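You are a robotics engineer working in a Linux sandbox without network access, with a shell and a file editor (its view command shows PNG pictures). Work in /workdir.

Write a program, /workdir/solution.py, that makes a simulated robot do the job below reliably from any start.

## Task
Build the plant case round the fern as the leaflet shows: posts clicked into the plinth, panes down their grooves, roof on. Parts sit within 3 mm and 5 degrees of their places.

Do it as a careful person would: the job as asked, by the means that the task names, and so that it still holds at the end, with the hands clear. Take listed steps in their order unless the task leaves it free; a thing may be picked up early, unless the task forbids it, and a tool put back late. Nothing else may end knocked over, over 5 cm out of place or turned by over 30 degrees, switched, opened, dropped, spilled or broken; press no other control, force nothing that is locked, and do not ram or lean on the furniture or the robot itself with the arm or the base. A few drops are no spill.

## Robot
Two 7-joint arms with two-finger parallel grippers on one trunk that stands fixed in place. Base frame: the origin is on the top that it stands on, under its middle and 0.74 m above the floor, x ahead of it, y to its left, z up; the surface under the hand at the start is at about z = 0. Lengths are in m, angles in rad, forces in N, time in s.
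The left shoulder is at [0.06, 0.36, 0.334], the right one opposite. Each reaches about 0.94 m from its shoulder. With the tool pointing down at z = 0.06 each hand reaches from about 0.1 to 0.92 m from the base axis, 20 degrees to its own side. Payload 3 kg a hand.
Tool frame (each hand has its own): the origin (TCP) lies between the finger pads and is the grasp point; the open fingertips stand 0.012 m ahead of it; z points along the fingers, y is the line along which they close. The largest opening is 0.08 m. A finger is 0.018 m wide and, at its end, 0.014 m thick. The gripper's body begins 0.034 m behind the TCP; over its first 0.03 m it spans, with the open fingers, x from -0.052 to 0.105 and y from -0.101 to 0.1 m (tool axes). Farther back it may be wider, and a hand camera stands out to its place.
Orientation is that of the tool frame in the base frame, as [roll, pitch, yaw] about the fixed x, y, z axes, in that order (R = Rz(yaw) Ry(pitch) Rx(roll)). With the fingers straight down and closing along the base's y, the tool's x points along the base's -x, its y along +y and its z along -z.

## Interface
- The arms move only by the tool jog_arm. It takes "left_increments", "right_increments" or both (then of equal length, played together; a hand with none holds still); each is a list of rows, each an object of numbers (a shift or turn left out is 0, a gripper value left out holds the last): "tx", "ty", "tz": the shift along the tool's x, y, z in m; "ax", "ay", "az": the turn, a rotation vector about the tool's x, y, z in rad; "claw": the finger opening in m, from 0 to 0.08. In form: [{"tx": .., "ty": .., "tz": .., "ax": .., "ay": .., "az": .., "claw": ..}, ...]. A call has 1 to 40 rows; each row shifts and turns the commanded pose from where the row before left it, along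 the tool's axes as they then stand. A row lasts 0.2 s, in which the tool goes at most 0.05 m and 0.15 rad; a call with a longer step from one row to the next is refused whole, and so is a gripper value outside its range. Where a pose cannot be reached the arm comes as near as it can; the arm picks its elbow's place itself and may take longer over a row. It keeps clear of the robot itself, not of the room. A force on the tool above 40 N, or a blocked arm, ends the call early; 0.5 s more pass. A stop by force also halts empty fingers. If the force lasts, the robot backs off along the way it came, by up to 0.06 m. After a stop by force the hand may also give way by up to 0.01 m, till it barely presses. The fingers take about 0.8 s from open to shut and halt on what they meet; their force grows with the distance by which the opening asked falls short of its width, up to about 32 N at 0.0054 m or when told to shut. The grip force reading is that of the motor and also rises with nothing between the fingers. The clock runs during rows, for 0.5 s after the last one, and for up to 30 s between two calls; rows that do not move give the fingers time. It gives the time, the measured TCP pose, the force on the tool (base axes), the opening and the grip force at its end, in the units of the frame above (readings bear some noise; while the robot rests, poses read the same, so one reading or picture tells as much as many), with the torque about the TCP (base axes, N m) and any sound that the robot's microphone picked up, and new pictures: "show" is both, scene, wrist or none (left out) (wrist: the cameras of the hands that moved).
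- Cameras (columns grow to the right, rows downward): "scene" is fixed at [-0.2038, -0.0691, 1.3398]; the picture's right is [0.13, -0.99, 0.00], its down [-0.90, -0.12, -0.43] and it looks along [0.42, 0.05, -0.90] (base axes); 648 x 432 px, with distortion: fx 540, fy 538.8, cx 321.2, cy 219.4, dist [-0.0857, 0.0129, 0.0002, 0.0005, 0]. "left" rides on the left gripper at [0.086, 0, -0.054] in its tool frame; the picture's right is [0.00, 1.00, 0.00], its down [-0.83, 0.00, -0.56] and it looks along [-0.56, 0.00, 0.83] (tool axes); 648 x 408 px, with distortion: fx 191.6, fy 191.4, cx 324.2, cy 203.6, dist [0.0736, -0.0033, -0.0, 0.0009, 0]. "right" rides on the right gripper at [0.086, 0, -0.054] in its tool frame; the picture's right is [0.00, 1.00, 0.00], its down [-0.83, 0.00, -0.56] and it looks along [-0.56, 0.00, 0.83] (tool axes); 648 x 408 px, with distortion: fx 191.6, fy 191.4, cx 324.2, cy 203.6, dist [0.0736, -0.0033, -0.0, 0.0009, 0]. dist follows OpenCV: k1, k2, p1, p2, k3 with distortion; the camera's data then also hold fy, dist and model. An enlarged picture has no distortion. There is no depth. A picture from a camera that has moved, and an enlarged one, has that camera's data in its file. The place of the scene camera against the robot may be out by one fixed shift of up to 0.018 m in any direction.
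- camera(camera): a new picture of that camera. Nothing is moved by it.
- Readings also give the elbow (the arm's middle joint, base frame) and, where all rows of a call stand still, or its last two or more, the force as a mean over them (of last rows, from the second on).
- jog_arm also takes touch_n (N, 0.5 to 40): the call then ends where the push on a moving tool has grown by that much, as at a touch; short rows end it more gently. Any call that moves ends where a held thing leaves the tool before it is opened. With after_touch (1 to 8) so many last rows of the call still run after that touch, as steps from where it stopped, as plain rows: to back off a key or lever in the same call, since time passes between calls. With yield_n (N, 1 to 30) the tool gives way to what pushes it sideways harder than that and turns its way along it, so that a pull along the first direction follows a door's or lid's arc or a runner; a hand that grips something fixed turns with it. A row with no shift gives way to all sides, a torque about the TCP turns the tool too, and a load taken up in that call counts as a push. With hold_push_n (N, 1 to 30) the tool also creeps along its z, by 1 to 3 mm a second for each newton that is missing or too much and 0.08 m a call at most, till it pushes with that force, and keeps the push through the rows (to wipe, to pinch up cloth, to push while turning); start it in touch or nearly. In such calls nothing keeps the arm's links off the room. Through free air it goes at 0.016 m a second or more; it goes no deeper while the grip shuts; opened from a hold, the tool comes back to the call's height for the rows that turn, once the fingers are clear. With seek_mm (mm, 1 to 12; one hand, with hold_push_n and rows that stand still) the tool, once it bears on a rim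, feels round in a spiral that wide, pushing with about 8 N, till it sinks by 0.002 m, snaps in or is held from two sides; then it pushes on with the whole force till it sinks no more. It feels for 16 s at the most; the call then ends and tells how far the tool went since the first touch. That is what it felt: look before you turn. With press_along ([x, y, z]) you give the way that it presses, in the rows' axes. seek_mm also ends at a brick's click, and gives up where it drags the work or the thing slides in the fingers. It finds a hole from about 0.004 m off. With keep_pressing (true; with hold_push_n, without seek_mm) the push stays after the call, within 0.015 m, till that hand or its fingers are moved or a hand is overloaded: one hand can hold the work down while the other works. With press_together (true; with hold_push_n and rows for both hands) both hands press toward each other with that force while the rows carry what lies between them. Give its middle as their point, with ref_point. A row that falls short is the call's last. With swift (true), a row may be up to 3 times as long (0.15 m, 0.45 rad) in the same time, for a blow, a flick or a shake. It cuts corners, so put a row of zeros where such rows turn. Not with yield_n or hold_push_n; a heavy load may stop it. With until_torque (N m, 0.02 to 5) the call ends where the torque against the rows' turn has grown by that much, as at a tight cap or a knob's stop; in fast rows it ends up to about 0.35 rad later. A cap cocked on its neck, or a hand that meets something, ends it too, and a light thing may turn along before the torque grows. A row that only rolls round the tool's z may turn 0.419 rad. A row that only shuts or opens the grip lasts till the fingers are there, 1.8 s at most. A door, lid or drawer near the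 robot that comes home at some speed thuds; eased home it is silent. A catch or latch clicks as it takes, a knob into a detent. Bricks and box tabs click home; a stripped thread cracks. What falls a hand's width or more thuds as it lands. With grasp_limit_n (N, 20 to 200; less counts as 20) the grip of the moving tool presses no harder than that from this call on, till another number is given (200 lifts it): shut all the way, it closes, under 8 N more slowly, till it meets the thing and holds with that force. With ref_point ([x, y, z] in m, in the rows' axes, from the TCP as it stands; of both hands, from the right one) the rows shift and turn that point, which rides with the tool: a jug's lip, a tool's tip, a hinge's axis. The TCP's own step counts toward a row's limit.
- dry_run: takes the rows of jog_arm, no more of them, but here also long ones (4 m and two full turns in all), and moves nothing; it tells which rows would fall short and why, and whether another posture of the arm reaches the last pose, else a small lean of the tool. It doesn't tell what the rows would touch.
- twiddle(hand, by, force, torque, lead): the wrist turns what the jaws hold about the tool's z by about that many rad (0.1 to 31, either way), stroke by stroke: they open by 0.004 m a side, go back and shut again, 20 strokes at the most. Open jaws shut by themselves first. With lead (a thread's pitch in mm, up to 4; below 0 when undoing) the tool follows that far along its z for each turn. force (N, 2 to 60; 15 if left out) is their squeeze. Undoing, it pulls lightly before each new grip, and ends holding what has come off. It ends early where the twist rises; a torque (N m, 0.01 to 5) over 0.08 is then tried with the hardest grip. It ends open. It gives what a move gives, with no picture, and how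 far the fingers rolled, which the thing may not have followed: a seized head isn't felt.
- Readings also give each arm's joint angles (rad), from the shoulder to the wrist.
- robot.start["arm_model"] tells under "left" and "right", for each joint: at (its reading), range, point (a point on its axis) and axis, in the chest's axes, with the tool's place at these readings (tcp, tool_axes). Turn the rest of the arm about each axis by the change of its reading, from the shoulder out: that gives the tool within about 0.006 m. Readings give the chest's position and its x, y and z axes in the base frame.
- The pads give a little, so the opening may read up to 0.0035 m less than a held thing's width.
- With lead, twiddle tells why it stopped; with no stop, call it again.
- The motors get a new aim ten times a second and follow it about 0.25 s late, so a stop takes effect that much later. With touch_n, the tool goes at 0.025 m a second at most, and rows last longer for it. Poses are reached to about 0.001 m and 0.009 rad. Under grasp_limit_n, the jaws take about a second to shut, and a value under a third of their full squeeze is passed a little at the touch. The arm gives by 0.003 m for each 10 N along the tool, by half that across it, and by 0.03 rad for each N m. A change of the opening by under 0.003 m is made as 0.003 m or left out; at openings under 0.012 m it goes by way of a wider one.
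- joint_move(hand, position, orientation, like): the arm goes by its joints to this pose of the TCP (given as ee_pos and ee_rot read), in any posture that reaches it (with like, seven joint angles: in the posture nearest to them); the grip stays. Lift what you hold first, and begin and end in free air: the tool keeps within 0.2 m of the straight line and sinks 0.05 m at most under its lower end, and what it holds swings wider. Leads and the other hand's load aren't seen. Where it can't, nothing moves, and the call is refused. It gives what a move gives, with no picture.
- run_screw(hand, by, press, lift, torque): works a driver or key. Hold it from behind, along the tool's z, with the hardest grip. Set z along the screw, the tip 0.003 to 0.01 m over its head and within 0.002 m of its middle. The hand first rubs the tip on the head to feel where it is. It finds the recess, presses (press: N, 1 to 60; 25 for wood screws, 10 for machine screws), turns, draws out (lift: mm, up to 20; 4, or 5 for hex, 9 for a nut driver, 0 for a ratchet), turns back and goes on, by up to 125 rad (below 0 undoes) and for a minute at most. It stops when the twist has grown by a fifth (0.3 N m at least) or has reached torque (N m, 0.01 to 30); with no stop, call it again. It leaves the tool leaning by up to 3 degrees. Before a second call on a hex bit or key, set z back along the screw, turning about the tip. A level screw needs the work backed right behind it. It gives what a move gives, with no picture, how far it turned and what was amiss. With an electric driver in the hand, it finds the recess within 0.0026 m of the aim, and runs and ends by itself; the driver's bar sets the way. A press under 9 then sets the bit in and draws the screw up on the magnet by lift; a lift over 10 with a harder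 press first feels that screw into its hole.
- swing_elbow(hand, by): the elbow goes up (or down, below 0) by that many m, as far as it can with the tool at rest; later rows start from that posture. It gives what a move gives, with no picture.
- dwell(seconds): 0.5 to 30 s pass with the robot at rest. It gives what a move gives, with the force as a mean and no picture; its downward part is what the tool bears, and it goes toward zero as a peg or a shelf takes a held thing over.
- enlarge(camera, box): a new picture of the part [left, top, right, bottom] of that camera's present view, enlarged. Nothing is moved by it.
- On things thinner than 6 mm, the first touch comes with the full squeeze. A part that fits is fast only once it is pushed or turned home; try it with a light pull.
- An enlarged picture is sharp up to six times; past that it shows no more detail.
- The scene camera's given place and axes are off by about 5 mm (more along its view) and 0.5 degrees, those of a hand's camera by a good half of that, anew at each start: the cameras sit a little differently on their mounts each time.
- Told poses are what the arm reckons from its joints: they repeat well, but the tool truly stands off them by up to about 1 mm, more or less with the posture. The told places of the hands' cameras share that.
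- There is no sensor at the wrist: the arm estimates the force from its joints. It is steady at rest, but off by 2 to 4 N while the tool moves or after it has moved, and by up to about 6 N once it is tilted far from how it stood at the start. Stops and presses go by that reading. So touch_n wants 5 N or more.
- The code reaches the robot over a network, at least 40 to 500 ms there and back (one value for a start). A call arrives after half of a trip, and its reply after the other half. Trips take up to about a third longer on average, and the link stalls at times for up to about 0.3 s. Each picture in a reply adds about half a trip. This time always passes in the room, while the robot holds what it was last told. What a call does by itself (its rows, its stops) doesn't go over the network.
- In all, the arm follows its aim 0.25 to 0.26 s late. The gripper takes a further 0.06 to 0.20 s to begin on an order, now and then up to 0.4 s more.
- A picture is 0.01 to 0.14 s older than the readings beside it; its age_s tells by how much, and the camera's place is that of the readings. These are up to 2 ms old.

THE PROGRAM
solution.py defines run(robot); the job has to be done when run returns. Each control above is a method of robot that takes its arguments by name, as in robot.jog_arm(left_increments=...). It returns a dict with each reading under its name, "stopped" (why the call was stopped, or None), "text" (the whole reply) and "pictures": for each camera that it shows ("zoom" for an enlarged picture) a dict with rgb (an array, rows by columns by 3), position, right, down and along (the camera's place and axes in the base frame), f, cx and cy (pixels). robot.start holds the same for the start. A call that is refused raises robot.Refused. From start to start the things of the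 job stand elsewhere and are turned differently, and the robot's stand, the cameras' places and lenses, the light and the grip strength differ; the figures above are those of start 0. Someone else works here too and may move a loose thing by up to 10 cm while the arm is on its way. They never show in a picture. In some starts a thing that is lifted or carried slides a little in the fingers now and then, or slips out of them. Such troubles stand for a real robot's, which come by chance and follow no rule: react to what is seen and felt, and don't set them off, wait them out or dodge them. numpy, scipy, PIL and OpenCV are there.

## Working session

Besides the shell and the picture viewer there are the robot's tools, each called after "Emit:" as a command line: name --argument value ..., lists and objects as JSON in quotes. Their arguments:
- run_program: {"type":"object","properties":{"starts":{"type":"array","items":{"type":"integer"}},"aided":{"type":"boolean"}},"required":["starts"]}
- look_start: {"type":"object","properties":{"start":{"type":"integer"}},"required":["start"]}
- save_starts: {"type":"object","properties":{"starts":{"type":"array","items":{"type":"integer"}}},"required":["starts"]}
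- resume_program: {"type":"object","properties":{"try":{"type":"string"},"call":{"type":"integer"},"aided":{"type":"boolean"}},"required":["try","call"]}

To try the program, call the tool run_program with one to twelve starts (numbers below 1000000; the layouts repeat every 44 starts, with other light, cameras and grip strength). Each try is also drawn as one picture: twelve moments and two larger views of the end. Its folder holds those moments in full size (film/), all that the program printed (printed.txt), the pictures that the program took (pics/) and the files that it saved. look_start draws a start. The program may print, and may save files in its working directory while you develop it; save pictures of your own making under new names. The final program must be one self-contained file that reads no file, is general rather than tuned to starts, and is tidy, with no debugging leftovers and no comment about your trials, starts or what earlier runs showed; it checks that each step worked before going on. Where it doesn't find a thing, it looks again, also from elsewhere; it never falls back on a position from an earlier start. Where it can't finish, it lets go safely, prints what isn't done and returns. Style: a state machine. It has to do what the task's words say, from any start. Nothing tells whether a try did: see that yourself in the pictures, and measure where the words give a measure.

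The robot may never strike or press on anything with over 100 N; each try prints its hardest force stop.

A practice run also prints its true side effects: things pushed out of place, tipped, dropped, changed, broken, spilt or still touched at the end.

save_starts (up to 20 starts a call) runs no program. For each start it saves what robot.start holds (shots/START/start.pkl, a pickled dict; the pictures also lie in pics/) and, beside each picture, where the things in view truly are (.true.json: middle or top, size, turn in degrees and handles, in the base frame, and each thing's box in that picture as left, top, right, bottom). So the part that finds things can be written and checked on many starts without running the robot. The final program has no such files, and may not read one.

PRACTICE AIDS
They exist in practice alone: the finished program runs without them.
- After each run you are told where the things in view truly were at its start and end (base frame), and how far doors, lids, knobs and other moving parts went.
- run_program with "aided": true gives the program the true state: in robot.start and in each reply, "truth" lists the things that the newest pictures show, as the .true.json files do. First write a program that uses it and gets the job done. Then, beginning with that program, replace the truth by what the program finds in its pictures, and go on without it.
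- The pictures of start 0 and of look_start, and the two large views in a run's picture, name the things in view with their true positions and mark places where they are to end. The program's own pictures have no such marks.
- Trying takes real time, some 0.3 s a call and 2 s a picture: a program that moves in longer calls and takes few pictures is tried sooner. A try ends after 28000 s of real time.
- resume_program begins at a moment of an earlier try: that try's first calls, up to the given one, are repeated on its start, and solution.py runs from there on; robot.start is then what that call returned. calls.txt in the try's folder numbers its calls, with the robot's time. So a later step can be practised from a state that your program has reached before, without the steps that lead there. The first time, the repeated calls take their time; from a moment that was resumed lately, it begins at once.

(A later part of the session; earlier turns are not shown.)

```bash
cd /workdir && cat dev/m0_head.py dev/m1_motion.py
```

```text
"""Builds the plant case round the fern: fern, four posts, long panes, short panes, roof."""
from collections import Counter, deque
from contextlib import suppress
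from dataclasses import dataclass
from functools import lru_cache
from itertools import islice, product

import cv2
import numpy as np
from scipy.ndimage import gaussian_filter
from scipy.sparse.csgraph import dijkstra
from scipy.spatial.transform import Rotation

UP = np.array([0.0, 0.0, 1.0])
EX, EY, EZ = np.eye(3)
DEG = np.pi / 180


class Trouble(Exception):
    """A step did not work; the state machine looks again and tries anew."""


class NoWay(Trouble):
    """An arm has no free way to a posture; it has touched nothing."""


# ---------------------------------------------------------------- frames

def turn(vector):
    return Rotation.from_rotvec(vector).as_matrix()


def turn_of(matrix):
    return Rotation.from_matrix(matrix).as_rotvec()


def frame(position=(0, 0, 0), rotation=np.eye(3)):
    out = np.eye(4)
    out[:3, :3], out[:3, 3] = rotation, position
    return out


def upright(position, yaw=0.0):
    return frame(position, turn(UP * yaw))


def shifted(pose, by):
    return frame(pose[:3, 3] + by, pose[:3, :3])


def carry(pose, points):
    return np.asarray(points) @ pose[:3, :3].T + pose[:3, 3]


def inverse(pose):
    return frame(-pose[:3, :3].T @ pose[:3, 3], pose[:3, :3].T)


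def between(a, b, share):
    spin = turn_of(b[:3, :3] @ a[:3, :3].T)
    return frame(a[:3, 3] + share * (b[:3, 3] - a[:3, 3]), turn(spin * share) @ a[:3, :3])


def gap(a, b):
    """Distance and angle between two poses."""
    return np.linalg.norm(a[:3, 3] - b[:3, 3]), np.linalg.norm(turn_of(a[:3, :3] @ b[:3, :3].T))


def yaw_of(pose):
    return np.arctan2(pose[1, 0], pose[0, 0])


def lean_of(pose):
    return np.arccos(np.clip(pose[2, 2], -1, 1))


def unit(vector):
    return vector / np.linalg.norm(vector, axis=-1, keepdims=True)


def wrap(angle, period=2 * np.pi):
    return (angle + period / 2) % period - period / 2


def hand_down(position, yaw=0.0, tilt=0.0):
    """Fingers down, closing along y turned by yaw; a tilt lifts the camera's side."""
    return frame(position, turn(UP * yaw) @ np.diag([-1.0, 1.0, -1.0]) @ turn(EY * tilt))


# ---------------------------------------------------------------- kinematics and planning

SIDE_LIMIT = 0.68       # the arms keep within this of the middle, on either side
JOINT_MARGIN = np.array([0.06, 0.06, 0.06, 0.03, 0.06, 0.06, 0.06])
HOME = np.array([0.0, -0.5, 0.0, 2.3, 0.0, 1.3, 0.0])
PARKED = np.array([0.0, -0.7, 0.0, 1.7, 0.0, 1.5, 0.0])
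NO_LOAD = np.zeros((0, 4))
BOARD = 0.009
MOST_SLIDE = 0.028      # a held part may hang lower than it was taken by this much


def block(pose, half, top, bottom=0.0, radius=0.0):
    """An upright obstacle: a rectangle, rounded by a radius, between two heights."""
    return [pose[0, 3], pose[1, 3], yaw_of(pose), half[0], half[1], radius, bottom, top]


CAMERA_MAST = [block(frame(), (0.09, 0.035), 0.13, radius=0.02),
               block(frame([-0.06, 0, 0]), (0.04, 0.015), 0.4, radius=0.02),
               block(frame([-0.13, 0, 0]), (0.06, 0.015), 1.0, radius=0.02),
               block(frame(), (0.2, 0.15), 1.4, 1.0)]
ROUND_MAST = block(frame(), (0.09, 0.035), 0.3, radius=0.08)       # the robot may refuse to go so near
BEHIND = block(frame([-0.45, 0, 0]), (0.3, 1.0), 0.36)      # no camera sees there, so no hand goes there


def block_distance(points, blocks):
    """Distance of points (..., 3) from the nearest of the blocks."""
    x, y, yaw, half_x, half_y, radius, bottom, top = np.array(blocks).T
    dx, dy, z = points[..., :1] - x, points[..., 1:2] - y, points[..., 2:]
    along = np.abs(dx * np.cos(yaw) + dy * np.sin(yaw)) - half_x
    across = np.abs(dy * np.cos(yaw) - dx * np.sin(yaw)) - half_y
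    side = np.hypot(np.maximum(along, 0), np.maximum(across, 0)) - radius
    height = np.maximum(z - top, bottom - z)
    inside = np.minimum(np.maximum(side + np.minimum(np.maximum(along, across), 0), height), 0)
    return (np.hypot(np.maximum(side, 0), np.maximum(height, 0)) + inside).min(-1)


def hand_balls(opening):
    """Balls (x, y, z, radius) in the tool frame that cover the gripper; the first four are the fingers."""
    balls = [(0, side * (opening / 2 + out), z, radius) for out, z, radius in ((0.006, 0.003, 0.01), (0.015, -0.02, 0.014))
             for side in (-1, 1)]
    balls += [(0, y, z, 0.025) for y in np.linspace(-0.08, 0.08, 7) for z in (-0.056, -0.09, -0.125)]
    balls += [(x, y, -0.042, 0.009) for x in (-0.012, 0.012) for y in np.linspace(-0.094, 0.094, 11)]
    balls += [(0.086, 0, -0.06, 0.022), (0.05, 0, -0.08, 0.014), (-0.037, 0, -0.072, 0.025), (0, 0, -0.145, 0.048)]
    return np.array(balls)


HAND_OUTLINE = np.array([(0, -0.08, -0.09, 0.065), (0, 0, -0.09, 0.065), (0, 0.08, -0.09, 0.065), (0.086, 0, -0.06, 0.062)])


class Chain:
    """Kinematics of one arm, for many postures at once."""

    def __init__(self, start, hand):
        model = start["arm_model"][hand]
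        chest = frame(start["chest position"], np.array(start["chest axes"]).T)
        self.zero = np.array(model["at"])
        self.low, self.high = np.array(model["range"]).T + [JOINT_MARGIN, -JOINT_MARGIN]
        self.points = carry(chest, model["point"])
        self.axes = unit(np.array(model["axis"]) @ chest[:3, :3].T)
        self.tool = frame(carry(chest, model["tcp"]), turn(turn_of(chest[:3, :3] @ np.array(model["tool_axes"]).T)))
        self.skew = np.array([np.cross(np.eye(3), axis) for axis in self.axes])
        shoulder, _, upper, elbow, wrist, _, flange = self.points
        forearm = self.axes[4] * np.sign(self.axes[4] @ (wrist - elbow))
        balls = [(2, shoulder + share * (upper - shoulder), 0.065) for share in (0.55, 0.8)]
        balls += [(2, elbow + side * 0.05 * self.axes[3], 0.07) for side in (-1, 1)]
        balls += [(4, wrist - back * forearm, 0.065) for back in (0.36, 0.28, 0.2)]
        balls += [(4, wrist - back * forearm + side * 0.06 * self.axes[5], 0.055)
                  for back in (0.12, 0.0) for side in (-1, 1)]
        balls += [(5, wrist, 0.06)] + [(5, flange - back * self.tool[:3, 2], 0.045) for back in (0.02, 0.08, 0.135)]
        self.ball_link, self.ball_at, self.ball_radius = (np.array(column) for column in zip(*balls))
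        self.column = block(frame(shoulder), (0, 0), shoulder[2] + 0.07, radius=0.101)

    def links(self, q):
        """How each link is turned and shifted against the model's own posture."""
        rot, shift = np.eye(3)[None], np.zeros((1, 3))
        rots, shifts = [], []
        for k, skew in enumerate(self.skew):
            angle = (q[:, k] - self.zero[k])[:, None, None]
            joint = np.eye(3) + np.sin(angle) * skew + (1 - np.cos(angle)) * (skew @ skew)
            shift = shift + (rot @ (self.points[k] - joint @ self.points[k])[..., None])[..., 0]
            rot = rot @ joint
            rots.append(rot)
            shifts.append(shift)
        return np.stack(rots, 1), np.stack(shifts, 1)

    def forward(self, q):
        """Tool poses and Jacobians."""
        rots, shifts = self.links(q)
        poses = np.tile(np.eye(4), (len(q), 1, 1))
        poses[:, :3, :3] = rots[:, 6] @ self.tool[:3, :3]
        poses[:, :3, 3] = rots[:, 6] @ self.tool[:3, 3] + shifts[:, 6]
        axes = (rots @ self.axes[..., None])[..., 0]
        levers = poses[:, None, :3, 3] - (rots @ self.points[..., None])[..., 0] - shifts
        return poses, np.concatenate([np.cross(axes, levers), axes], 2).transpose(0, 2, 1)

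    def pose(self, q):
        return self.forward(q[None])[0][0]

    def solve(self, q, goals, rounds, bounded=True):
        """Least joint motion from q to the goals: the postures, and which of them got there."""
        q = q.copy()
        for _ in range(rounds + 1):
            poses, jacobian = self.forward(q)
            error = np.hstack([goals[..., :3, 3] - poses[:, :3, 3],
                               turn_of(goals[..., :3, :3] @ poses[:, :3, :3].transpose(0, 2, 1))])
            step = self.least_step(jacobian, error)
            if bounded:
                free = ~(((q <= self.low) & (step < 0)) | ((q >= self.high) & (step > 0)))
                step = self.least_step(jacobian * free[:, None], error)
            q += step / np.maximum(1, np.abs(step).max(1, keepdims=True) / 0.5)
            if bounded:
                q = np.clip(q, self.low, self.high)
        return q, np.linalg.norm(error, axis=1) < 1e-3

    @staticmethod
    def least_step(jacobian, error):
        transposed = jacobian.transpose(0, 2, 1)
        return (transposed @ np.linalg.solve(jacobian @ transposed + 1e-4 * np.eye(6), error[..., None]))[..., 0]

    def balls(self, q, on_tool):
        """Middles (postures, balls, 3) and radii of the arm's balls, then of those on the tool."""
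        link = np.r_[self.ball_link, np.full(len(on_tool), 6)]
        at = np.vstack([self.ball_at, carry(self.tool, on_tool[:, :3])])
        rots, shifts = self.links(q)
        return (rots[:, link] @ at[..., None])[..., 0] + shifts[:, link], np.r_[self.ball_radius, on_tool[:, 3]]

    def untwisted(self, q):
        """The shoulder holds the upper arm in the same place in two ways: takes the one that is twisted less."""
        mirrored = q * [1, -1, 1, 1, 1, 1, 1]
        mirrored[:, [0, 2]] = wrap(q[:, [0, 2]] + np.pi)
        return np.where(np.abs(q[:, [0, 2]]).sum(1, keepdims=True) > np.pi, np.clip(mirrored, self.low, self.high), q)

    def slack(self, q):
        return np.minimum(q - self.low, self.high - q)


class Arm:
    """One arm: its readings, its planned ways through the room, and its grip."""

    def __init__(self, job, hand):
        self.job, self.hand = job, hand
        self.chain = Chain(job.reply, hand)
        self.aim = self.pose            # the commanded pose
        self.mount = np.eye(4)          # how the camera truly sits, against its told place
        self.load = NO_LOAD
        self.trail = deque([self.posture], 8)       # postures that it has lately gone through
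        self.random = np.random.default_rng(0)

    @property
    def pose(self):
        reply = self.job.reply
        return frame(reply[self.hand + "_ee_pos"], Rotation.from_euler("xyz", reply[self.hand + "_ee_rot"]).as_matrix())

    @property
    def ahead(self):
        """The level direction toward the hand's camera."""
        return unit(self.pose[:3, 0] * [1, 1, 0])

    @property
    def posture(self):
        return np.array(self.job.reply[self.hand + "_joint angles"])

    @property
    def opening(self):
        return self.job.reply[self.hand + "_opening"]

    def clearance(self, q, blocks, opening=None, load=None, their_posture=None):
        """For each posture, the least free space round the arm, the hand and what it holds."""
        other, links = self.job.other(self), len(self.chain.ball_link)
        tool = np.vstack([hand_balls(self.opening if opening is None else opening), self.load if load is None else load])
        at, radius = self.chain.balls(q, tool)
        floor = np.full(len(radius), BOARD)
        floor[links:links + 4] = -0.003
        free = np.minimum(block_distance(at, blocks + [other.chain.column]), at[..., 2] - floor)
        free = np.minimum(free, SIDE_LIMIT - np.abs(at[..., 1] - 0.04))
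        free[:, 7:] = np.minimum(free[:, 7:], block_distance(at[:, 7:], [self.chain.column]))
        free -= radius
        free[:, :links] -= 0.01
        their_posture = other.posture if their_posture is None else their_posture
        their_at, their_radius = other.chain.balls(their_posture[None], np.vstack([HAND_OUTLINE, other.load[::7]]))
        coarse = np.r_[np.arange(links), links + np.array([0, 5, 14, 23, 47]), len(radius) - 1]
        apart = np.linalg.norm(at[:, coarse, None] - their_at, axis=-1) - radius[coarse, None] - their_radius
        folded = np.linalg.norm(at[:, coarse[11:], None] - at[:, None, :2], axis=-1) - radius[coarse[11:], None] - radius[:2]
        return np.minimum(free.min(1), np.minimum(apart.min((1, 2)) - 0.03, folded.min((1, 2))))

    def room_along(self, poses, blocks, load=None):
        """The least free space round the arm while the tool moves straight through these poses."""
        postures = [self.posture]
        for a, b in zip([self.pose] + poses, poses):
            for share in (0.25, 0.5, 0.75, 1.0):
                q, good = self.chain.solve(postures[-1][None], between(a, b, share)[None], 5, bounded=False)
                if not good[0] or self.chain.slack(q).min() < -0.025:
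                    return -1.0
                postures.append(q[0])
        return self.clearance(np.array(postures[1:]), blocks, load=load).min()

    def postures(self, ways, blocks, opening=None, load=None, near=None, tries=24, room=0.002):
        """For each way (tool poses joined by straight moves): the cost and the best posture at its last pose."""
        count = len(ways)
        seeds = HOME + self.random.normal(size=(count, tries, 7)) * [0.6, 0.4, 0.8, 0.3, 1.0, 0.4, 1.5]
        near = self.posture if near is None else near
        seeds[:, 0] = near
        owner = np.repeat(np.arange(count), tries)
        starts = np.array([way[0] for way in ways])[owner]
        q = self.chain.solve(np.clip(seeds.reshape(-1, 7), self.chain.low, self.chain.high), starts, 26)[0]
        q, good = self.chain.solve(self.chain.untwisted(q), starts, 3)
        q, owner = q[good], owner[good]
        strain, free = np.zeros(len(q)), np.ones(len(q))
        stages = [(0, 0.0)] + [(leg, share) for leg in range(1, len(ways[0])) for share in (0.25, 0.5, 0.75, 1.0)]
        for leg, share in stages:
            if not len(q):
                break
            if leg:
                goals = np.array([between(way[leg - 1], way[leg], share) for way in ways])
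                q, good = self.chain.solve(q, goals[owner], 3, bounded=False)
                free[~good] = -1
            slack = self.chain.slack(q)
            strain = np.maximum(strain, (np.maximum(0, 1 - slack / [0.4, 0.3, 0.4, 0.15, 0.4, 0.3, 0.4]) ** 2).sum(1))
            free = np.minimum(free, self.clearance(q, blocks, opening, load, PARKED))
            keep = (free > room) & (slack.min(1) > -0.005)
            q, owner, strain, free = q[keep], owner[keep], strain[keep], free[keep]
        twist = np.linalg.norm((q - HOME)[:, [0, 2, 4]], axis=1)
        cost = (1.5 * strain + 3 * np.maximum(0, 1 - free / 0.025) ** 2 + 0.15 * np.linalg.norm(q - near, axis=1)
                + 0.3 * twist + 4 * np.clip(twist - 1.6, 0, 1))
        costs, best = np.full(count, np.inf), np.zeros((count, 7))
        for k in np.argsort(-cost):
            costs[owner[k]], best[owner[k]] = cost[k], q[k]
        return costs, best

    def choose(self, ways, blocks, extra=0.0, **how):
        """The cheapest of the ways: its index and the posture at its last pose."""
        for tries in (24, 96):
            costs, best = self.postures(ways, blocks, tries=tries, **how)
            k = int(np.argmin(costs + extra))
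            if np.isfinite(costs[k]):
                return k, best[k]
        raise NoWay("the %s arm has no free posture for this" % self.hand)

    def vias(self, ends, count, blocks, room):
        """Free postures to go by: some above either end and above the way it came, the others round the line between the ends."""
        near = np.vstack([np.repeat(ends, count // 4, 0), np.repeat(self.trail, count // 45, 0)])
        raised = self.chain.forward(near)[0]
        rise = self.random.uniform(0.02, 0.25, (len(near), 1))
        raised[:, :3, 3] += rise * (UP + self.random.normal(size=(len(near), 3)) * [0.35, 0.35, 0])
        spread = self.random.uniform(0.1, 0.7, (count, 1))
        vias = ends[0] + self.random.uniform(0.1, 0.9, (count, 1)) * (ends[1] - ends[0])
        vias += (self.random.normal(size=vias.shape) + [0, -0.7, 0, -0.7, 0, 0.3, 0]) * spread
        vias = np.clip(np.vstack([self.chain.solve(near, raised, 8)[0], vias, self.trail]), self.chain.low, self.chain.high)
        return vias[self.clearance(vias, blocks) > 0.75 * room]

    def route(self, goal, blocks):
        """Postures to go through, straight in the joints, that keep the arm and its load clear."""
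        nodes = np.array([self.posture, goal])
        for count, room in ((0, 0.02), (90, 0.02), (240, 0.02), (240, 0.01)):
            nodes = np.vstack([nodes, self.vias(nodes[:2], count, blocks, room)]) if count else nodes
            needs = np.minimum(self.clearance(nodes, blocks) - 0.003, room)

            @lru_cache(None)
            def free(a, b):
                share = np.linspace(0, 1, int(np.abs(nodes[b] - nodes[a]).max() / 0.04) + 6)
                need = np.minimum(room, np.minimum(needs[a] + 5 * room * share, needs[b] + 5 * room * (1 - share)))
                return all((self.clearance(nodes[a] + share[some, None] * (nodes[b] - nodes[a]), blocks) > need[some]).all()
                           for some in (slice(2, None, 5), slice(None)))

            lengths = np.linalg.norm(nodes[:, None] - nodes, axis=2) + 0.3
            for _ in range(1 + 3 * count):
                onward, path = dijkstra(lengths, indices=1, return_predecessors=True)[1], [0]
                while path[-1] != 1:
                    path.append(onward[path[-1]])
                blocked = [leg for leg in zip(path, path[1:]) if not free(*leg)]
                if not blocked:
                    return nodes[path[1:]]
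                for a, b in blocked:
                    lengths[a, b] = lengths[b, a] = 1e3
        raise NoWay("the %s arm has no free way" % self.hand)

    def travel(self, goal, blocks):
        """Goes to a posture along a checked route, in pieces in which the tool keeps near a straight line."""
        for end in self.route(goal, blocks):
            start = self.posture
            pieces = 1
            while not self.nearly_straight(start, end, pieces):
                pieces += 1
            for k in range(1, pieces + 1):
                self.swing(start + (end - start) * k / pieces)
            self.trail.append(end)

    def swing(self, q):
        """One joint move. A refused one is made in halves, and a short one in rows."""
        start, pose = self.posture, self.chain.pose(q)
        try:
            stopped = self.job.call("joint_move", hand=self.hand, position=pose[:3, 3].tolist(), like=q.tolist(),
                                    orientation=Rotation.from_matrix(pose[:3, :3]).as_euler("xyz").tolist())["stopped"]
            self.aim = pose
        except self.job.robot.Refused:
            if np.abs(q - start).max() < 0.35:
                stopped = not self.move(pose)
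            else:
                self.swing((start + q) / 2)
                if np.abs(q - self.posture).max() < 0.9 * np.abs(q - start).max():
                    return self.swing(q)
                stopped = True
        if stopped or gap(self.pose, pose)[0] > 0.01:
            self.aim = self.pose
            raise (Trouble if self.job.reply["stopped"] else NoWay)("the %s arm was stopped on its way" % self.hand)

    def nearly_straight(self, start, end, pieces):
        share = np.linspace(0, 1, 2 * pieces + 1)[:, None]
        path = self.chain.forward(start + share * (end - start))[0][:, :3, 3]
        bulge = path[1::2] - (path[:-1:2] + path[2::2]) / 2
        return np.linalg.norm(bulge, axis=1).max() < 0.12 and bulge[:, 2].min() > -0.03

    def jog(self, rows, **how):
        return self.job.call("jog_arm", **{self.hand + "_increments": rows}, **how)

    def move(self, goal, step=0.03, **how):
        """Moves the tool straight to a pose; tells whether it got there."""
        start = self.aim
        distance, angle = gap(start, goal)
        count = int(min(40, max(1, np.ceil(distance / step), np.ceil(angle / 0.12))))
        rows = []
        for k in range(count):
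            change = inverse(between(start, goal, k / count)) @ between(start, goal, (k + 1) / count)
            values = np.r_[change[:3, 3], turn_of(change[:3, :3])].round(6)
            rows.append(dict(zip(("tx", "ty", "tz", "ax", "ay", "az"), values.tolist())))
        self.aim = goal
        stopped = self.jog(rows, **how)["stopped"]
        if stopped:
            line = goal[:3, 3] - start[:3, 3]
            self.aim = between(start, goal, (self.pose - start)[:3, 3] @ line / max(line @ line, 1e-8))
        distance, angle = gap(self.pose, self.aim)
        if distance > 0.006 or angle > 0.05:
            self.aim = self.pose
            return False
        return not stopped

    def lift(self, height, step=0.02, **how):
        return self.move(shifted(self.aim, UP * height), step, **how)

    def steer(self, held, target):
        """Brings a pose that rides with the tool to above a target, and slowly down; tells whether it met nothing."""
        above = target[:3, 3] + UP * np.clip((self.pose @ held - target)[2, 3], 0, MOST_SLIDE)
        spin = target[:3, :3] @ (self.pose @ held)[:3, :3].T
        if np.linalg.norm(turn_of(spin)) < 0.007:       # the joints stick, so tiny turns are left out
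            spin = np.eye(3)
        return (self.move(frame(above, spin @ (self.aim @ held)[:3, :3]) @ inverse(held), 0.02, touch_n=12)
                and self.move(frame(target[:3, 3] - self.pose[:3, :3] @ held[:3, 3], self.aim[:3, :3]), 0.003, touch_n=10))

    def settle(self, held, target):
        """The arm stands a little off its aim: shifts the aim till the readings show the pose over the target."""
        for _ in range(3):
            miss = (target - self.pose @ held)[:3, 3] * [1, 1, 0]
            if np.linalg.norm(miss) > 0.0003:
                self.move(shifted(self.aim, np.clip(miss, -0.002, 0.002)))

    def grip(self, opening, squeeze=200):
        self.jog([{"claw": float(opening)}], grasp_limit_n=squeeze)
        return self.opening
```

```bash
cd /workdir && cat dev/m2_vision.py
```

```text
# ---------------------------------------------------------------- shapes

class Shape:
    """What a thing looks like: straight edges, round sides, and the convex solids that hide what is behind them."""

    def __init__(self):
        self.edges, self.rounds, self.solids = np.zeros((0, 2, 3)), [], []

    def line(self, points):
        points = np.array(points, float)
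        self.edges = np.vstack([self.edges, np.stack([points[:-1], points[1:]], 1)])

    def square(self, x, y, half_x, half_y, z):
        self.line([(x + a * half_x, y + b * half_y, z) for a, b in CORNERS + CORNERS[:1]])

    def circle(self, radius, z):
        angle = np.linspace(0, 2 * np.pi, 37)
        self.line(np.c_[radius * np.cos(angle), radius * np.sin(angle), np.full(37, z)])

    def box(self, x, y, half_x, half_y, bottom, top, edges=True):
        self.solids.append((np.vstack([np.eye(3), -np.eye(3)]),
                            np.array([x + half_x, y + half_y, top, half_x - x, half_y - y, -bottom])))
        if edges:
            self.square(x, y, half_x, half_y, bottom)
            self.square(x, y, half_x, half_y, top)
            for a, b in CORNERS:
                self.line([(x + a * half_x, y + b * half_y, z) for z in (bottom, top)])

    def drum(self, bottom, low_radius, top, high_radius, edges=True):
        angle = np.arange(16) * np.pi / 8
        slope = (high_radius - low_radius) / (top - bottom)
        self.solids.append((np.vstack([np.c_[np.cos(angle), np.sin(angle), np.full(16, -slope)], EZ, -EZ]),
                            np.r_[np.full(16, 0.98 * low_radius - slope * bottom), top, -bottom]))
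        if edges:
            self.circle(low_radius, bottom)
            self.circle(high_radius, top)
            self.rod(EZ * bottom, EZ * top, low_radius, high_radius)

    def rod(self, a, b, radius_a, radius_b):
        self.rounds.append((np.array(a), np.array(b), radius_a, radius_b))

    def add(self, other, pose, edges=True):
        """Takes in another shape at a pose; without its edges it only hides."""
        for normals, offsets in other.solids:
            normals = normals @ pose[:3, :3].T
            self.solids.append((normals, offsets + normals @ pose[:3, 3]))
        if edges:
            self.edges = np.vstack([self.edges, carry(pose, other.edges)])

    def outline(self, eye):
        """All edges, with the outlines that the round sides have from there."""
        edges = [self.edges]
        for a, b, radius_a, radius_b in self.rounds:
            axis = unit(b - a)
            height = (eye - a) @ axis
            out = eye - a - height * axis
            cosine = (radius_a + (radius_b - radius_a) * height / np.linalg.norm(b - a)) / np.linalg.norm(out)
            for side in (-1, 1) if abs(cosine) < 0.95 else ():
                radial = cosine * unit(out) + side * np.sqrt(1 - cosine ** 2) * np.cross(axis, unit(out))
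                edges.append([[a + radius_a * radial, b + radius_b * radial]])
        return np.vstack(edges)

    def hides(self, eye, points):
        hidden = np.zeros(len(points), bool)
        for normals, offsets in self.solids:
            room, rate = offsets - 0.0003 - points @ normals.T, (eye - points) @ normals.T + 1e-12
            cut = room / rate
            hidden |= np.where(rate < 0, cut, 0).max(1) < np.where(rate > 0, cut, 1).min(1)
        return hidden


CORNERS = [(1, 1), (-1, 1), (-1, -1), (1, -1)]
PLINTH_HALF, PLINTH_TOP, RING_TOP = (0.0966, 0.0766), 0.022, 0.0296
SOCKET = np.array([0.08, 0.06])
POST_HEIGHT, PEG_HEIGHT, PANE_HEIGHT = 0.150, 0.015, 0.131
ROOF_HALF = (0.0937, 0.0737)


def plinth_shape():
    shape = Shape()
    shape.box(0, 0, *PLINTH_HALF, 0, PLINTH_TOP - 0.0002)
    for corner in CORNERS:
        shape.square(*SOCKET * corner, 0.0062, 0.0062, PLINTH_TOP)
    for radius in (0.0254, 0.0292):
        shape.circle(radius, RING_TOP)
    return shape


def fern_shape():
    shape = Shape()
    shape.drum(0, 0.0238, 0.0367, 0.0261, edges=False)
    shape.circle(0.0238, 0)
    shape.rod(EZ * 0, EZ * 0.0367, 0.0238, 0.0261)
    shape.drum(0.0367, 0.0274, 0.0502, 0.0275)
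    shape.circle(0.0244, 0.0502)
    shape.drum(0.058, 0.018, 0.098, 0.018, edges=False)
    return shape


def peg_shape():
    shape = Shape()
    shape.box(0, 0, 0.0055, 0.0055, 0, PEG_HEIGHT)
    return shape


def post_shape():
    """Four bars round a core, on a peg; their bevels make them look a little short and thin."""
    shape = peg_shape()
    shape.box(0, 0, 0.0045, 0.0045, PEG_HEIGHT, 0.149, edges=False)
    for a, b in CORNERS:
        shape.box(0.00585 * a, 0.00585 * b, 0.00295, 0.00295, 0.0153, 0.149)
    for quarter in range(4):
        shape.line(carry(upright((0, 0, 0.149), quarter * 90 * DEG), [(0.0045, -0.0025, 0), (0.0045, 0.0025, 0)]))
    return shape


def pane_shape(half, foot=False):
    """The lower bar counts only for a pane that is seen from its face."""
    shape = Shape()
    shape.box(0, 0, half - 0.0073, 0.0039, 0.1175, 0.1301)
    if foot:
        shape.box(0, 0, half - 0.008, 0.0017, 0, 0.008)
    for side in (-1, 1):
        shape.box(side * (half - 0.0041), 0, 0.0038, 0.0017, 0, 0.1304)
    return shape


def roof_shape():
    shape = Shape()
    shape.box(0, 0, *ROOF_HALF, 0, 0.011)
    for a, b in CORNERS:
        shape.rod((0.0857 * a, 0.0657 * b, 0.0121), (0.028 * a, 0, 0.0485), 0.002, 0.002)
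    for side in (-1, 1):
        shape.line([(x, 0.0039 * side, 0.049) for x in (-0.026, 0.026)])
    shape.drum(0.056, 0.011, 0.076, 0.011, edges=False)
    return shape


def gripper_shape(opening):
    shape = Shape()
    shape.box(0, 0, 0.023, 0.11, -0.15, -0.031, edges=False)
    for side in (-1, 1):
        shape.box(0, side * (opening / 2 + 0.007), 0.0115, 0.0085, -0.04, 0.0135, edges=False)
        shape.box(0, side * (opening / 2 + 0.014), 0.013, 0.012, -0.04, -0.006, edges=False)
        shape.box(0, side * (opening / 2 + 0.017), 0.013, 0.015, -0.04, -0.018, edges=False)
    return shape


class Body:
    """A shape at a pose: in the base frame, or in the tool's if it is held. Doubt: of the shift, then of the turn."""

    def __init__(self, shape, pose, doubt=None, held=False):
        self.shape, self.pose, self.doubt, self.held = shape, pose, doubt, held
        self.support = self.seen = 0.0


# ---------------------------------------------------------------- pictures

def nudge(change, pivot=np.zeros(3)):
    """The small motion (shift, turn) about a pivot, as a pose."""
    rotation = turn(change[3:])
    return frame(change[:3] + pivot - rotation @ pivot, rotation)


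def motion_rates(levers):
    """How points at these levers move with a small shift and turn: (points, 3, 6)."""
    return np.concatenate([np.tile(np.eye(3), (len(levers), 1, 1)),
                           np.cross(np.eye(3), levers[:, None]).transpose(0, 2, 1)], 2)


def pick_pixels(image, pixels):
    pixels = np.asarray(pixels, np.float32)
    return cv2.remap(image, pixels[..., 0], pixels[..., 1], cv2.INTER_LINEAR)


class View:
    """A picture of a hand's camera, with the tool's pose and opening at that time."""

    def __init__(self, picture, arm):
        self.rgb, self.arm = picture["rgb"].astype(np.float32), arm
        self.tool, self.gripper = arm.pose, gripper_shape(arm.opening)
        axes = np.array([picture["right"], picture["down"], picture["along"]]).T
        self.told = frame(picture["position"], turn(turn_of(axes)))
        self.focal = np.array([picture["f"], picture.get("fy") or picture["f"]])
        self.centre = np.array([picture["cx"], picture["cy"]]) - 0.5
        self.lens = np.zeros(5) if picture.get("dist") is None else np.array(picture["dist"])
        self.size = np.array(self.rgb.shape[1::-1])
        smooth = cv2.GaussianBlur(self.rgb, (0, 0), 0.9)
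        slope = cv2.Scharr(smooth, -1, 1, 0) / 32 + 1j * cv2.Scharr(smooth, -1, 0, 1) / 32
        double = (slope ** 2).mean(2)
        self.grain = 0.8 + 2.5 * np.sqrt(np.median(np.abs(double)))
        self.contrast = np.dstack([double.real, double.imag]).astype(np.float32)
        self.edginess = self.contrast / (np.abs(double) + (1.5 * self.grain) ** 2)[..., None].astype(np.float32)

    @property
    def camera(self):
        return self.told @ self.arm.mount

    def pixels(self, points):
        """Where points, given in the camera's frame, show in the picture."""
        x, y = np.moveaxis(points[..., :2] / np.maximum(points[..., 2:], 1e-3), -1, 0)
        k1, k2, p1, p2, k3 = self.lens
        square = np.minimum(x * x + y * y, 6)
        gain = 1 + square * (k1 + square * (k2 + square * k3))
        return np.stack([x * gain + 2 * p1 * x * y + p2 * (square + 2 * x * x),
                         y * gain + 2 * p2 * x * y + p1 * (square + 2 * y * y)], -1) * self.focal + self.centre

    def covers(self, pixels, margin=4):
        return ((pixels > margin) & (pixels < self.size - 1 - margin)).all(-1)


# ---------------------------------------------------------------- fitting shapes to pictures

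MOUNT_UNKNOWN = np.array([0.003] * 3 + [0.006] * 3)
MOUNT_KNOWN = np.array([0.0002] * 3 + [0.001] * 3)
STANCE_DOUBT = np.array([0.0005] * 3 + [0.001] * 3)


class Trace:
    """The visible edge points of one body in one view, and how they move with the unknowns of a fit."""

    def __init__(self, fit, view, body):
        self.view, self.body = view, body
        camera, pose = fit.camera(view), fit.placed(view, body)
        local = inverse(camera) @ pose
        edges = body.shape.outline(inverse(local)[:3, 3])
        ends = carry(local, edges)
        length = np.linalg.norm(np.diff(view.pixels(ends), axis=1)[:, 0], axis=1)
        counts = np.clip(length / 5, 1, 150).astype(int)
        edge = np.repeat(np.arange(len(edges)), counts)
        share = (np.arange(len(edge)) - np.repeat(np.cumsum(counts) - counts, counts) + 0.5) / counts[edge]
        points = ends[edge, 0] + share[:, None] * (ends[edge, 1] - ends[edge, 0])
        keep = view.covers(view.pixels(points)) & (points[:, 2] > 0.02)
        for shape, place in [(view.gripper, view.tool)] + [(b.shape, fit.placed(view, b)) for b in fit.bodies + fit.others]:
            back = inverse(place) @ camera
            keep[keep] = ~shape.hides(back[:3, 3], carry(back, points[keep]))
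        points, edge = points[keep], edge[keep]
        self.pixels = view.pixels(points)
        lens = np.stack([view.pixels(points + 1e-5 * axis) - self.pixels for axis in np.eye(3)], 2) / 1e-5
        along = (lens @ unit(ends[edge, 1] - ends[edge, 0])[..., None])[..., 0]
        self.normals = unit(along[:, ::-1] * [1, -1] + 1e-9)
        self.double = np.c_[self.normals[:, 0] ** 2 - self.normals[:, 1] ** 2, 2 * self.normals.prod(1)]
        self.scale = np.linalg.norm((self.normals[:, None] @ lens)[:, 0], axis=1)
        self.sigma = np.hypot(0.4, 0.00022 * self.scale)
        shown = np.bincount(edge, minlength=len(edges))[edge]
        self.weight = np.minimum(length / counts, 5)[edge] / 30 / np.sqrt(np.maximum(1, shown / 6))
        self.rates = np.zeros((len(points), 2, fit.state.size))
        self.rates[..., :6] = -lens @ motion_rates(points)
        parent = view.tool if body.held else np.eye(4)
        moved = [(fit.slot[body], parent, fit.pivot(body))]
        for slot, axes, pivot in moved + ([] if body.held else [(fit.slot[view], parent, view.tool[:3, 3])]):
            to_camera = inverse(camera) @ axes
            levers = carry(inverse(to_camera), points) - pivot
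            self.rates[..., 6 * slot:6 * slot + 6] = lens @ to_camera[:3, :3] @ motion_rates(levers)

    def scores(self, changes, blur):
        """How well the edges lie on the picture's after each of the changes."""
        some = slice(None, None, 1 + len(self.pixels) // 250)
        image = cv2.GaussianBlur(self.view.edginess, (0, 0), float(np.clip(blur * np.median(self.scale), 0.5, 12)))
        pixels = self.pixels[some] + np.moveaxis(self.rates[some] @ changes.T, 2, 0)
        return (pick_pixels(image, pixels) * self.double[some]).sum(2) @ self.weight[some] * some.step

    def match(self, change, reach):
        """For each point: the way along its normal to the nearest edge in the picture, and how sure that is."""
        steps = np.linspace(-1, 1, 25)[None] * (reach * self.sigma[:, None] + 0.8)
        start = self.pixels + self.rates @ change
        spots = start[:, None] + steps[..., None] * self.normals[:, None]
        power = (pick_pixels(self.view.contrast, spots) * self.double[:, None]).sum(2)
        strength = np.sqrt(np.maximum(power, 0))
        before, middle, after = strength[:, :-2], strength[:, 1:-1], strength[:, 2:]
        sure = middle ** 2 / (middle ** 2 + (1.5 * self.view.grain) ** 2) * ((middle > before) & (middle >= after))
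        best = np.argmax(sure * np.sqrt(middle) * np.exp(-2.5 * np.linspace(-1, 1, 25)[1:-1] ** 2), 1)
        rows = np.arange(len(best))
        a, b, c = before[rows, best], middle[rows, best], after[rows, best]
        fine = np.clip(0.5 * (a - c) / np.minimum(a - 2 * b + c, -1e-6), -0.5, 0.5) * (steps[:, 1] - steps[:, 0])
        return steps[rows, best + 1] + fine + ((start - self.pixels) * self.normals).sum(1), sure[rows, best]


class Fit:
    """Lays bodies onto the edges in views of one hand. The camera's mount and the arm's true stance give a little."""

    def __init__(self, views, bodies, others=(), mount_doubt=MOUNT_KNOWN):
        self.views, self.bodies, self.others = views, list(bodies), list(others)
        self.slot, doubts = {}, [mount_doubt]
        for k, view in enumerate(views):
            if k == 0 or gap(view.tool, views[k - 1].tool)[0] > 0.03:
                doubts.append(STANCE_DOUBT)
            self.slot[view] = len(doubts) - 1
        for body in self.bodies:
            self.slot[body] = len(doubts)
            doubts.append(np.maximum(body.doubt, 1e-6))
        self.doubt = np.concatenate(doubts)
        self.state = np.zeros(len(self.doubt))
        self.random = np.random.default_rng(0)

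    def part(self, key):
        return self.state.reshape(-1, 6)[self.slot[key]] if key in self.slot else np.zeros(6)

    @property
    def mount_change(self):
        return nudge(self.state[:6])

    def camera(self, view):
        return view.camera @ self.mount_change

    def pivot(self, body):
        middle = np.zeros(3) if body.held else carry(body.pose, body.shape.edges.mean((0, 1)))
        return middle + self.part(body)[:3]

    def own(self, body):
        return nudge(self.part(body), self.pivot(body) - self.part(body)[:3]) @ body.pose

    def placed(self, view, body):
        """The body's pose in the base frame, as the arm reckons it in this view."""
        return (view.tool if body.held else nudge(self.part(view), view.tool[:3, 3])) @ self.own(body)

    def traces(self):
        traces = [Trace(self, view, body) for view in self.views for body in self.bodies]
        return [trace for trace in traces if len(trace.pixels) > 3]

    def search(self, traces):
        """The change of the unknowns, within their doubts, that lays these traces best onto edges."""
        spread = np.median(np.concatenate([np.linalg.norm(t.rates * self.doubt, axis=(1, 2)) / t.scale for t in traces]))
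        best = np.zeros((1, len(self.doubt)))
        for width, keep in ((1.2, 24), (0.3, 8), (0.1, 1)):
            draws = self.random.normal(size=(2400 // len(best), len(best), len(self.doubt))) * width
            draws[0] = 0
            draws = (best + draws).reshape(-1, len(self.doubt))
            score = sum(trace.scores(draws * self.doubt, spread * width / 7) for trace in traces)
            best = draws[np.argsort(-score * np.exp(-0.002 * (draws ** 2).sum(1)))[:keep]]
        return best[0] * self.doubt

    def solve(self, traces, matches, change):
        """Robust least squares for the change of the unknowns."""
        rates = np.vstack([(t.normals[:, None] @ t.rates)[:, 0] / t.sigma[:, None] for t in traces]) * self.doubt
        wanted = np.concatenate([way / t.sigma for t, (way, _) in zip(traces, matches)])
        weight = np.concatenate([t.weight * sure for t, (_, sure) in zip(traces, matches)])
        miss = np.zeros(len(wanted)) if change is None else wanted
        for _ in range(6):
            weighted = rates.T * (weight / (1 + miss ** 2 / 2))
            normal = weighted @ rates + np.eye(len(self.doubt))
            step = np.linalg.solve(normal, weighted @ wanted - self.state / self.doubt)
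            miss = wanted - rates @ step
        self.state += step * self.doubt

    def run(self):
        """Moves the bodies to where the last view shows them, and notes how much of their edges was found."""
        traces = self.traces()
        if traces:
            groups = {}
            for trace in traces:
                groups.setdefault((trace.body, self.slot[trace.view]), []).append(trace)
            changes = {key: self.search(group) for key, group in groups.items()}
            self.solve(traces, [t.match(changes[t.body, self.slot[t.view]], 4) for t in traces], None)
        still = np.zeros(len(self.state))
        for reach in (5, 3.5, 3):
            traces = self.traces()
            if traces:
                self.solve(traces, [trace.match(still, reach) for trace in traces], still)
        traces = self.traces()
        poses = [self.own(body) if body.held else self.placed(self.views[-1], body) for body in self.bodies]
        for body, pose in zip(self.bodies, poses):
            found = body.seen = 0.0
            for trace in traces:
                if trace.body is body:
                    way, sure = trace.match(still, 3)
                    found += trace.weight @ (sure * np.exp(-(way / trace.sigma) ** 2 / 4))
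                    body.seen += trace.weight.sum()
            body.pose, body.support = pose, found / max(body.seen, 1.0)
        self.last = traces
        return self
```

```bash
cd /workdir && cat dev/m2b_find.py
```

```text
# ---------------------------------------------------------------- finding things by their colours

GREEN, CLAY, LEAF, BRASS, WARM, DARK, PAPER, WEIGHT = range(8)
CELL = 0.003
CARVE = 0.1             # green counts by its harmonic mean, so one view that misses it carves it away
BROOD = 300             # so many poses are improved side by side
BENCH = np.array([[-0.26, -0.72], [0.78, 0.75]])


def ramp(value, low, high):
    return np.clip((value - low) / (high - low), 0, 1)


def colour_layers(view):
    """How much each pixel looks like each material, times what the pixel counts for."""
    level = np.log(cv2.GaussianBlur(view.rgb, (0, 0), 0.7) + 10)
    level -= np.median(level[::4, ::4].reshape(-1, 3), 0)
    red, blue, light = level[..., 0] - level[..., 1], level[..., 2] - level[..., 1], level[..., 1]
    grid = np.mgrid[2:view.size[0]:4, 2:view.size[1]:4].T
    rays = cv2.undistortPoints(((grid - view.centre) / view.focal).reshape(-1, 1, 2), np.eye(3), view.lens)[:, 0]
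    camera = inverse(view.tool) @ view.camera
    free = ~view.gripper.hides(camera[:3, 3], carry(camera, np.c_[rays, np.ones(len(rays))]))
    weight = cv2.resize(cv2.erode(free.reshape(grid.shape[:2]).astype(np.float32), None), tuple(view.size))
    layers = [ramp(-red - 0.65 * blue - 0.14 * np.minimum(light, 0), 0.07, 0.17) * ramp(blue, -0.45, -0.3),
              ramp(red, 0.22, 0.34) * ramp(blue, -0.6, -0.4),
              ramp(-red, 0.1, 0.25) * ramp(-blue, 0.2, 0.35),
              ramp(-blue, 0.3, 0.55) * ramp(red, -0.05, 0.05),
              ramp(red - blue, -0.08, 0.25),
              ramp(-light, 0.3, 1.0),
              ramp(light - cv2.GaussianBlur(light, (0, 0), 25), 0.0, 0.2) * ramp(red - blue, 0.25, 0.15),
              np.ones_like(red)]
    layers = np.dstack(layers).astype(np.float32)
    layers[..., GREEN] = 1 / (layers[..., GREEN] + CARVE)
    return layers * weight[..., None]


def full_score(marks):
    return 255 * np.maximum(marks[:, 4], 0).sum()


class Survey:
    """Several wide views, projected onto level sheets above the bench, on which things are sought by their marks."""

    def __init__(self, views):
        self.views, self.layers, self.sheets = views, [colour_layers(view) for view in views], {}
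        self.grid = np.moveaxis(np.mgrid[BENCH[0, 0]:BENCH[1, 0]:CELL, BENCH[0, 1]:BENCH[1, 1]:CELL], 0, 2)

    def sheet(self, level):
        if level not in self.sheets:
            points = np.dstack([self.grid, np.full(self.grid.shape[:2], level * 0.005)]).astype(np.float32)
            total = 0
            for view, layers in zip(self.views, self.layers):
                local = carry(inverse(view.camera).astype(np.float32), points)
                pixels = view.pixels(local)
                nearness = (0.3 / np.linalg.norm(local, axis=2, keepdims=True)) ** 2
                total = total + np.dstack([pick_pixels(half, pixels) for half in np.dsplit(layers, 2)]) * nearness
            sheet = np.moveaxis(total / (total[..., WEIGHT:] + 0.03), 2, 0).astype(np.float32, order="C")
            sheet[GREEN] = 1 / (sheet[GREEN] + (1 - sheet[WEIGHT]) * 2) - CARVE
            self.sheets[level] = np.round(np.clip(sheet[:WEIGHT], 0, 1) * 255).astype(np.uint8)
        return self.sheets[level]

    def nearest_views(self, point):
        views = [view for view in self.views if view.covers(view.pixels(carry(inverse(view.camera), point)), 20)]
        return sorted(views, key=lambda view: np.linalg.norm(view.camera[:3, 3] - point))[:3]

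    def score(self, marks, pose):
        """How well the marks show at one pose."""
        total = 0.0
        for point, (material, weight) in zip(carry(pose, marks[:, :3]), marks[:, 3:]):
            i, j = np.clip(np.round((point[:2] - BENCH[0]) / CELL).astype(int), 0, np.array(self.grid.shape[:2]) - 1)
            total += weight * self.sheet(round(point[2] / 0.005))[int(material)][i, j]
        return total / full_score(marks)

    def find(self, marks, rests, count=1, taken=()):
        """The best (score, pose) pairs for marks (x, y, z, material, weight) among the rests, anywhere on the bench."""
        border = 45
        rows, columns = np.array(self.grid.shape[:2]) - 2 * border
        best, which = np.full((rows, columns), -np.inf, np.float32), np.zeros((rows, columns), int)
        for k, rest in enumerate(rests):
            score = np.zeros((rows, columns), np.float32)
            for (x, y, z), (material, weight) in zip(carry(rest, marks[:, :3]), marks[:, 3:]):
                i, j = border + round(x / CELL), border + round(y / CELL)
                sheet = self.sheet(round(z / 0.005))[int(material)]
                score += np.multiply(sheet[i:i + rows, j:j + columns], weight, dtype=np.float32)
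            which[score > best] = k
            best = np.maximum(best, score)
        places = np.dstack([self.grid[border:-border, border:-border], np.zeros((rows, columns))])
        if len(taken):
            best[block_distance(places + 0.001 * UP, taken) <= 0] = -np.inf
        found = []
        for _ in range(count if rests else 0):
            at = np.unravel_index(np.argmax(best), best.shape)
            found.append((best[at] / full_score(marks), shifted(rests[which[at]], places[at])))
            best[np.linalg.norm(places - places[at], axis=2) < 0.03] = -np.inf
        return found


class Greenery:
    """How green each cell is in the space that a survey shows between two heights, but for the blocks that are taken."""

    def __init__(self, survey, low, high, taken):
        levels = range(round(low / 0.005), round(high / 0.005))
        green = np.dstack([survey.sheet(level)[GREEN] for level in levels]).astype(np.float32) / 255
        self.origin, self.step = np.r_[BENCH[0], levels[0] * 0.005], np.array([CELL, CELL, 0.005])
        fine, coarse, wide = (gaussian_filter(green, blur / self.step) for blur in (0.0015, 0.004, 0.012))
        cells = np.argwhere((fine > 0.1) & (np.abs(fine - wide) > 0.02))
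        hidden = tuple(cells[block_distance(self.origin + cells * self.step, taken) < 0].T)
        fine[hidden] = coarse[hidden] = 0
        self.points = self.origin + np.argwhere(fine - wide > 0.35) * self.step
        self.blurred, self.sharp = np.pad(coarse - wide, 1), np.pad(fine, 1)
        self.random = np.random.default_rng(0)

    def scores(self, green, marks, poses):
        points = (poses[:, :3, :3] @ marks[:, :3].T + poses[:, :3, 3:]).transpose(0, 2, 1)
        cells = np.clip(np.round((points - self.origin) / self.step).astype(int) + 1, 0, np.array(green.shape) - 1)
        return green[tuple(cells.T)].T @ marks[:, 4] * 255 / full_score(marks)

    def throws(self, marks, count):
        """Poses at random, each with one of its marks on a green cell."""
        poses = np.tile(np.eye(4), (count, 1, 1))
        poses[:, :3, :3] = Rotation.random(count, self.random).as_matrix()
        on = self.random.choice(marks[marks[:, 4] > 0, :3], count)
        poses[:, :3, 3] = self.random.choice(self.points, count) - (poses[:, :3, :3] @ on[..., None])[..., 0]
        return poses

    def breed(self, marks, poses):
        """Improves the best of the poses by ever smaller random steps. Returns (score, pose) pairs, the best first."""
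        poses = poses[np.argsort(-self.scores(self.blurred, marks, poses))[:BROOD]]
        for size in np.geomspace(1, 0.08, 24):
            steps = np.tile(np.eye(4), (BROOD * 16, 1, 1))
            steps[:, :3, :3] = turn(self.random.normal(size=(len(steps), 3)) * 0.2 * size)
            pivots = self.random.choice(marks[:, :3], len(steps))
            steps[:, :3, 3] = pivots - (steps[:, :3, :3] @ pivots[..., None])[..., 0]
            steps[:, :3, 3] += self.random.normal(size=pivots.shape) * 0.008 * size
            steps[::16] = np.eye(4)
            poses = np.repeat(poses, 16, 0) @ steps
            scores = self.scores(self.blurred if size > 0.2 else self.sharp, marks, poses).reshape(BROOD, 16)
            poses = poses[np.arange(BROOD) * 16 + scores.argmax(1)]
        return [(scores[k].max(), poses[k]) for k in np.argsort(-scores.max(1))]


def spots(material, weight, points):
    """Marks at these points that share one weight."""
    return np.array([(*point, material, weight / len(points)) for point in points])


def round_about(radius, z, count=8, x=0.0, y=0.0):
    return [(x + radius * np.cos(a), y + radius * np.sin(a), z) for a in np.arange(count) * 2 * np.pi / count]


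def turned(rest, period, step):
    return [upright((0, 0, 0), yaw * DEG) @ rest for yaw in np.arange(0, period, step)]


PLINTH_MARKS = np.vstack([
    spots(WARM, 1, round_about(0.0273, 0.029, 12)),
    spots(WARM, -1, round_about(0.04, PLINTH_TOP) + [(0.06 * a, 0.045 * b, PLINTH_TOP) for a, b in CORNERS]),
    spots(DARK, 1, [(*SOCKET * corner, PLINTH_TOP) for corner in CORNERS]),
    spots(DARK, -1, [(*(SOCKET - back) * corner, PLINTH_TOP) for corner in CORNERS for back in 0.016 * np.eye(2)])])
FERN_MARKS = np.vstack([
    spots(CLAY, 2, [point for z in (0.008, 0.022, 0.036) for point in round_about(0.016, z, 6)]),
    spots(CLAY, -1.5, round_about(0.04, 0.025) + [(0, 0, -0.02), (0, 0, 0.075)]),
    spots(LEAF, 1, [(0, 0, z) for z in (0.07, 0.08, 0.09)])])
POST_MARKS = np.vstack([
    spots(GREEN, 1, [(0, 0, z) for z in (0.03, 0.06, 0.09, 0.12)]),
    spots(GREEN, 1, round_about(0.006, 0.148, 4)),
    spots(GREEN, -1.5, round_about(0.021, 0.148) + round_about(0.021, 0.1, 4) + [(0, 0, 0.175)])])
ROOF_MARKS = np.vstack([
    spots(GREEN, 2, [(x, 0.067 * b, 0.011) for x in np.linspace(-0.085, 0.085, 5) for b in (-1, 1)]
          + [(0.087 * a, y, 0.011) for y in (-0.035, 0, 0.035) for a in (-1, 1)]),
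    spots(GREEN, -2, [(x, y * b, 0.011) for x in (-0.05, 0, 0.05) for y in (0.045, 0.084) for b in (-1, 1)]
          + [(x * a, y, 0.011) for y in (-0.03, 0.03) for x in (0.062, 0.104) for a in (-1, 1)]),
    spots(BRASS, 1, round_about(0.004, 0.066, 4))])
LEAFLET_HALF, LEAFLET_SLOPE = 0.21, 0.51
LEAFLET_MARKS = np.vstack([
    spots(PAPER, 1, [(0.004, y, 0.008) for y in np.linspace(-0.13, 0.13, 9)]),
    spots(PAPER, -1, [(-0.012, y, 0.0) for y in np.linspace(-0.13, 0.13, 9)])])
LEAFLET_ENDS = np.vstack([
    spots(PAPER, inside, [(0.004 + LEAFLET_SLOPE * z, side * (LEAFLET_HALF - inside * off), z)
                          for side, off, z in product((-1, 1), (0.005, 0.011), np.linspace(0.01, 0.13, 5))])
    for inside in (1, -1)])


def pane_marks(half):
    rail = np.linspace(-half + 0.01, half - 0.01, 7)
    return np.vstack([
        spots(GREEN, 1, [(x, 0, 0.127) for x in rail]),
        spots(GREEN, 1, [(side * (half - 0.005), 0, z) for side in (-1, 1) for z in (0.04, 0.07, 0.1)]),
        spots(GREEN, -0.7, [(x, y, 0.131) for x in rail[1::2] for y in (-0.013, 0.013)]),
        spots(GREEN, -0.7, [(side * (half + 0.008), 0, z) for side in (-1, 1) for z in (0.1, 0.127)]),
        spots(GREEN, -0.3, [(x, 0, 0.07) for x in rail[2:5]])])


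def frame_marks(half):
    """The four bars of a pane's frame, for a search among all poses."""
    def ring(inset, count):
        corners = [((half - inset) * a, 0, (PANE_HEIGHT / 2 - inset) * b + PANE_HEIGHT / 2) for a, b in CORNERS]
        return np.linspace(corners, np.roll(corners, 1, 0), count, endpoint=False).reshape(-1, 3)
    return np.vstack([spots(GREEN, 1, ring(0.0045, 7)), spots(GREEN, -0.4, ring(-0.009, 3)), spots(GREEN, -0.4, ring(0.024, 2))])
```

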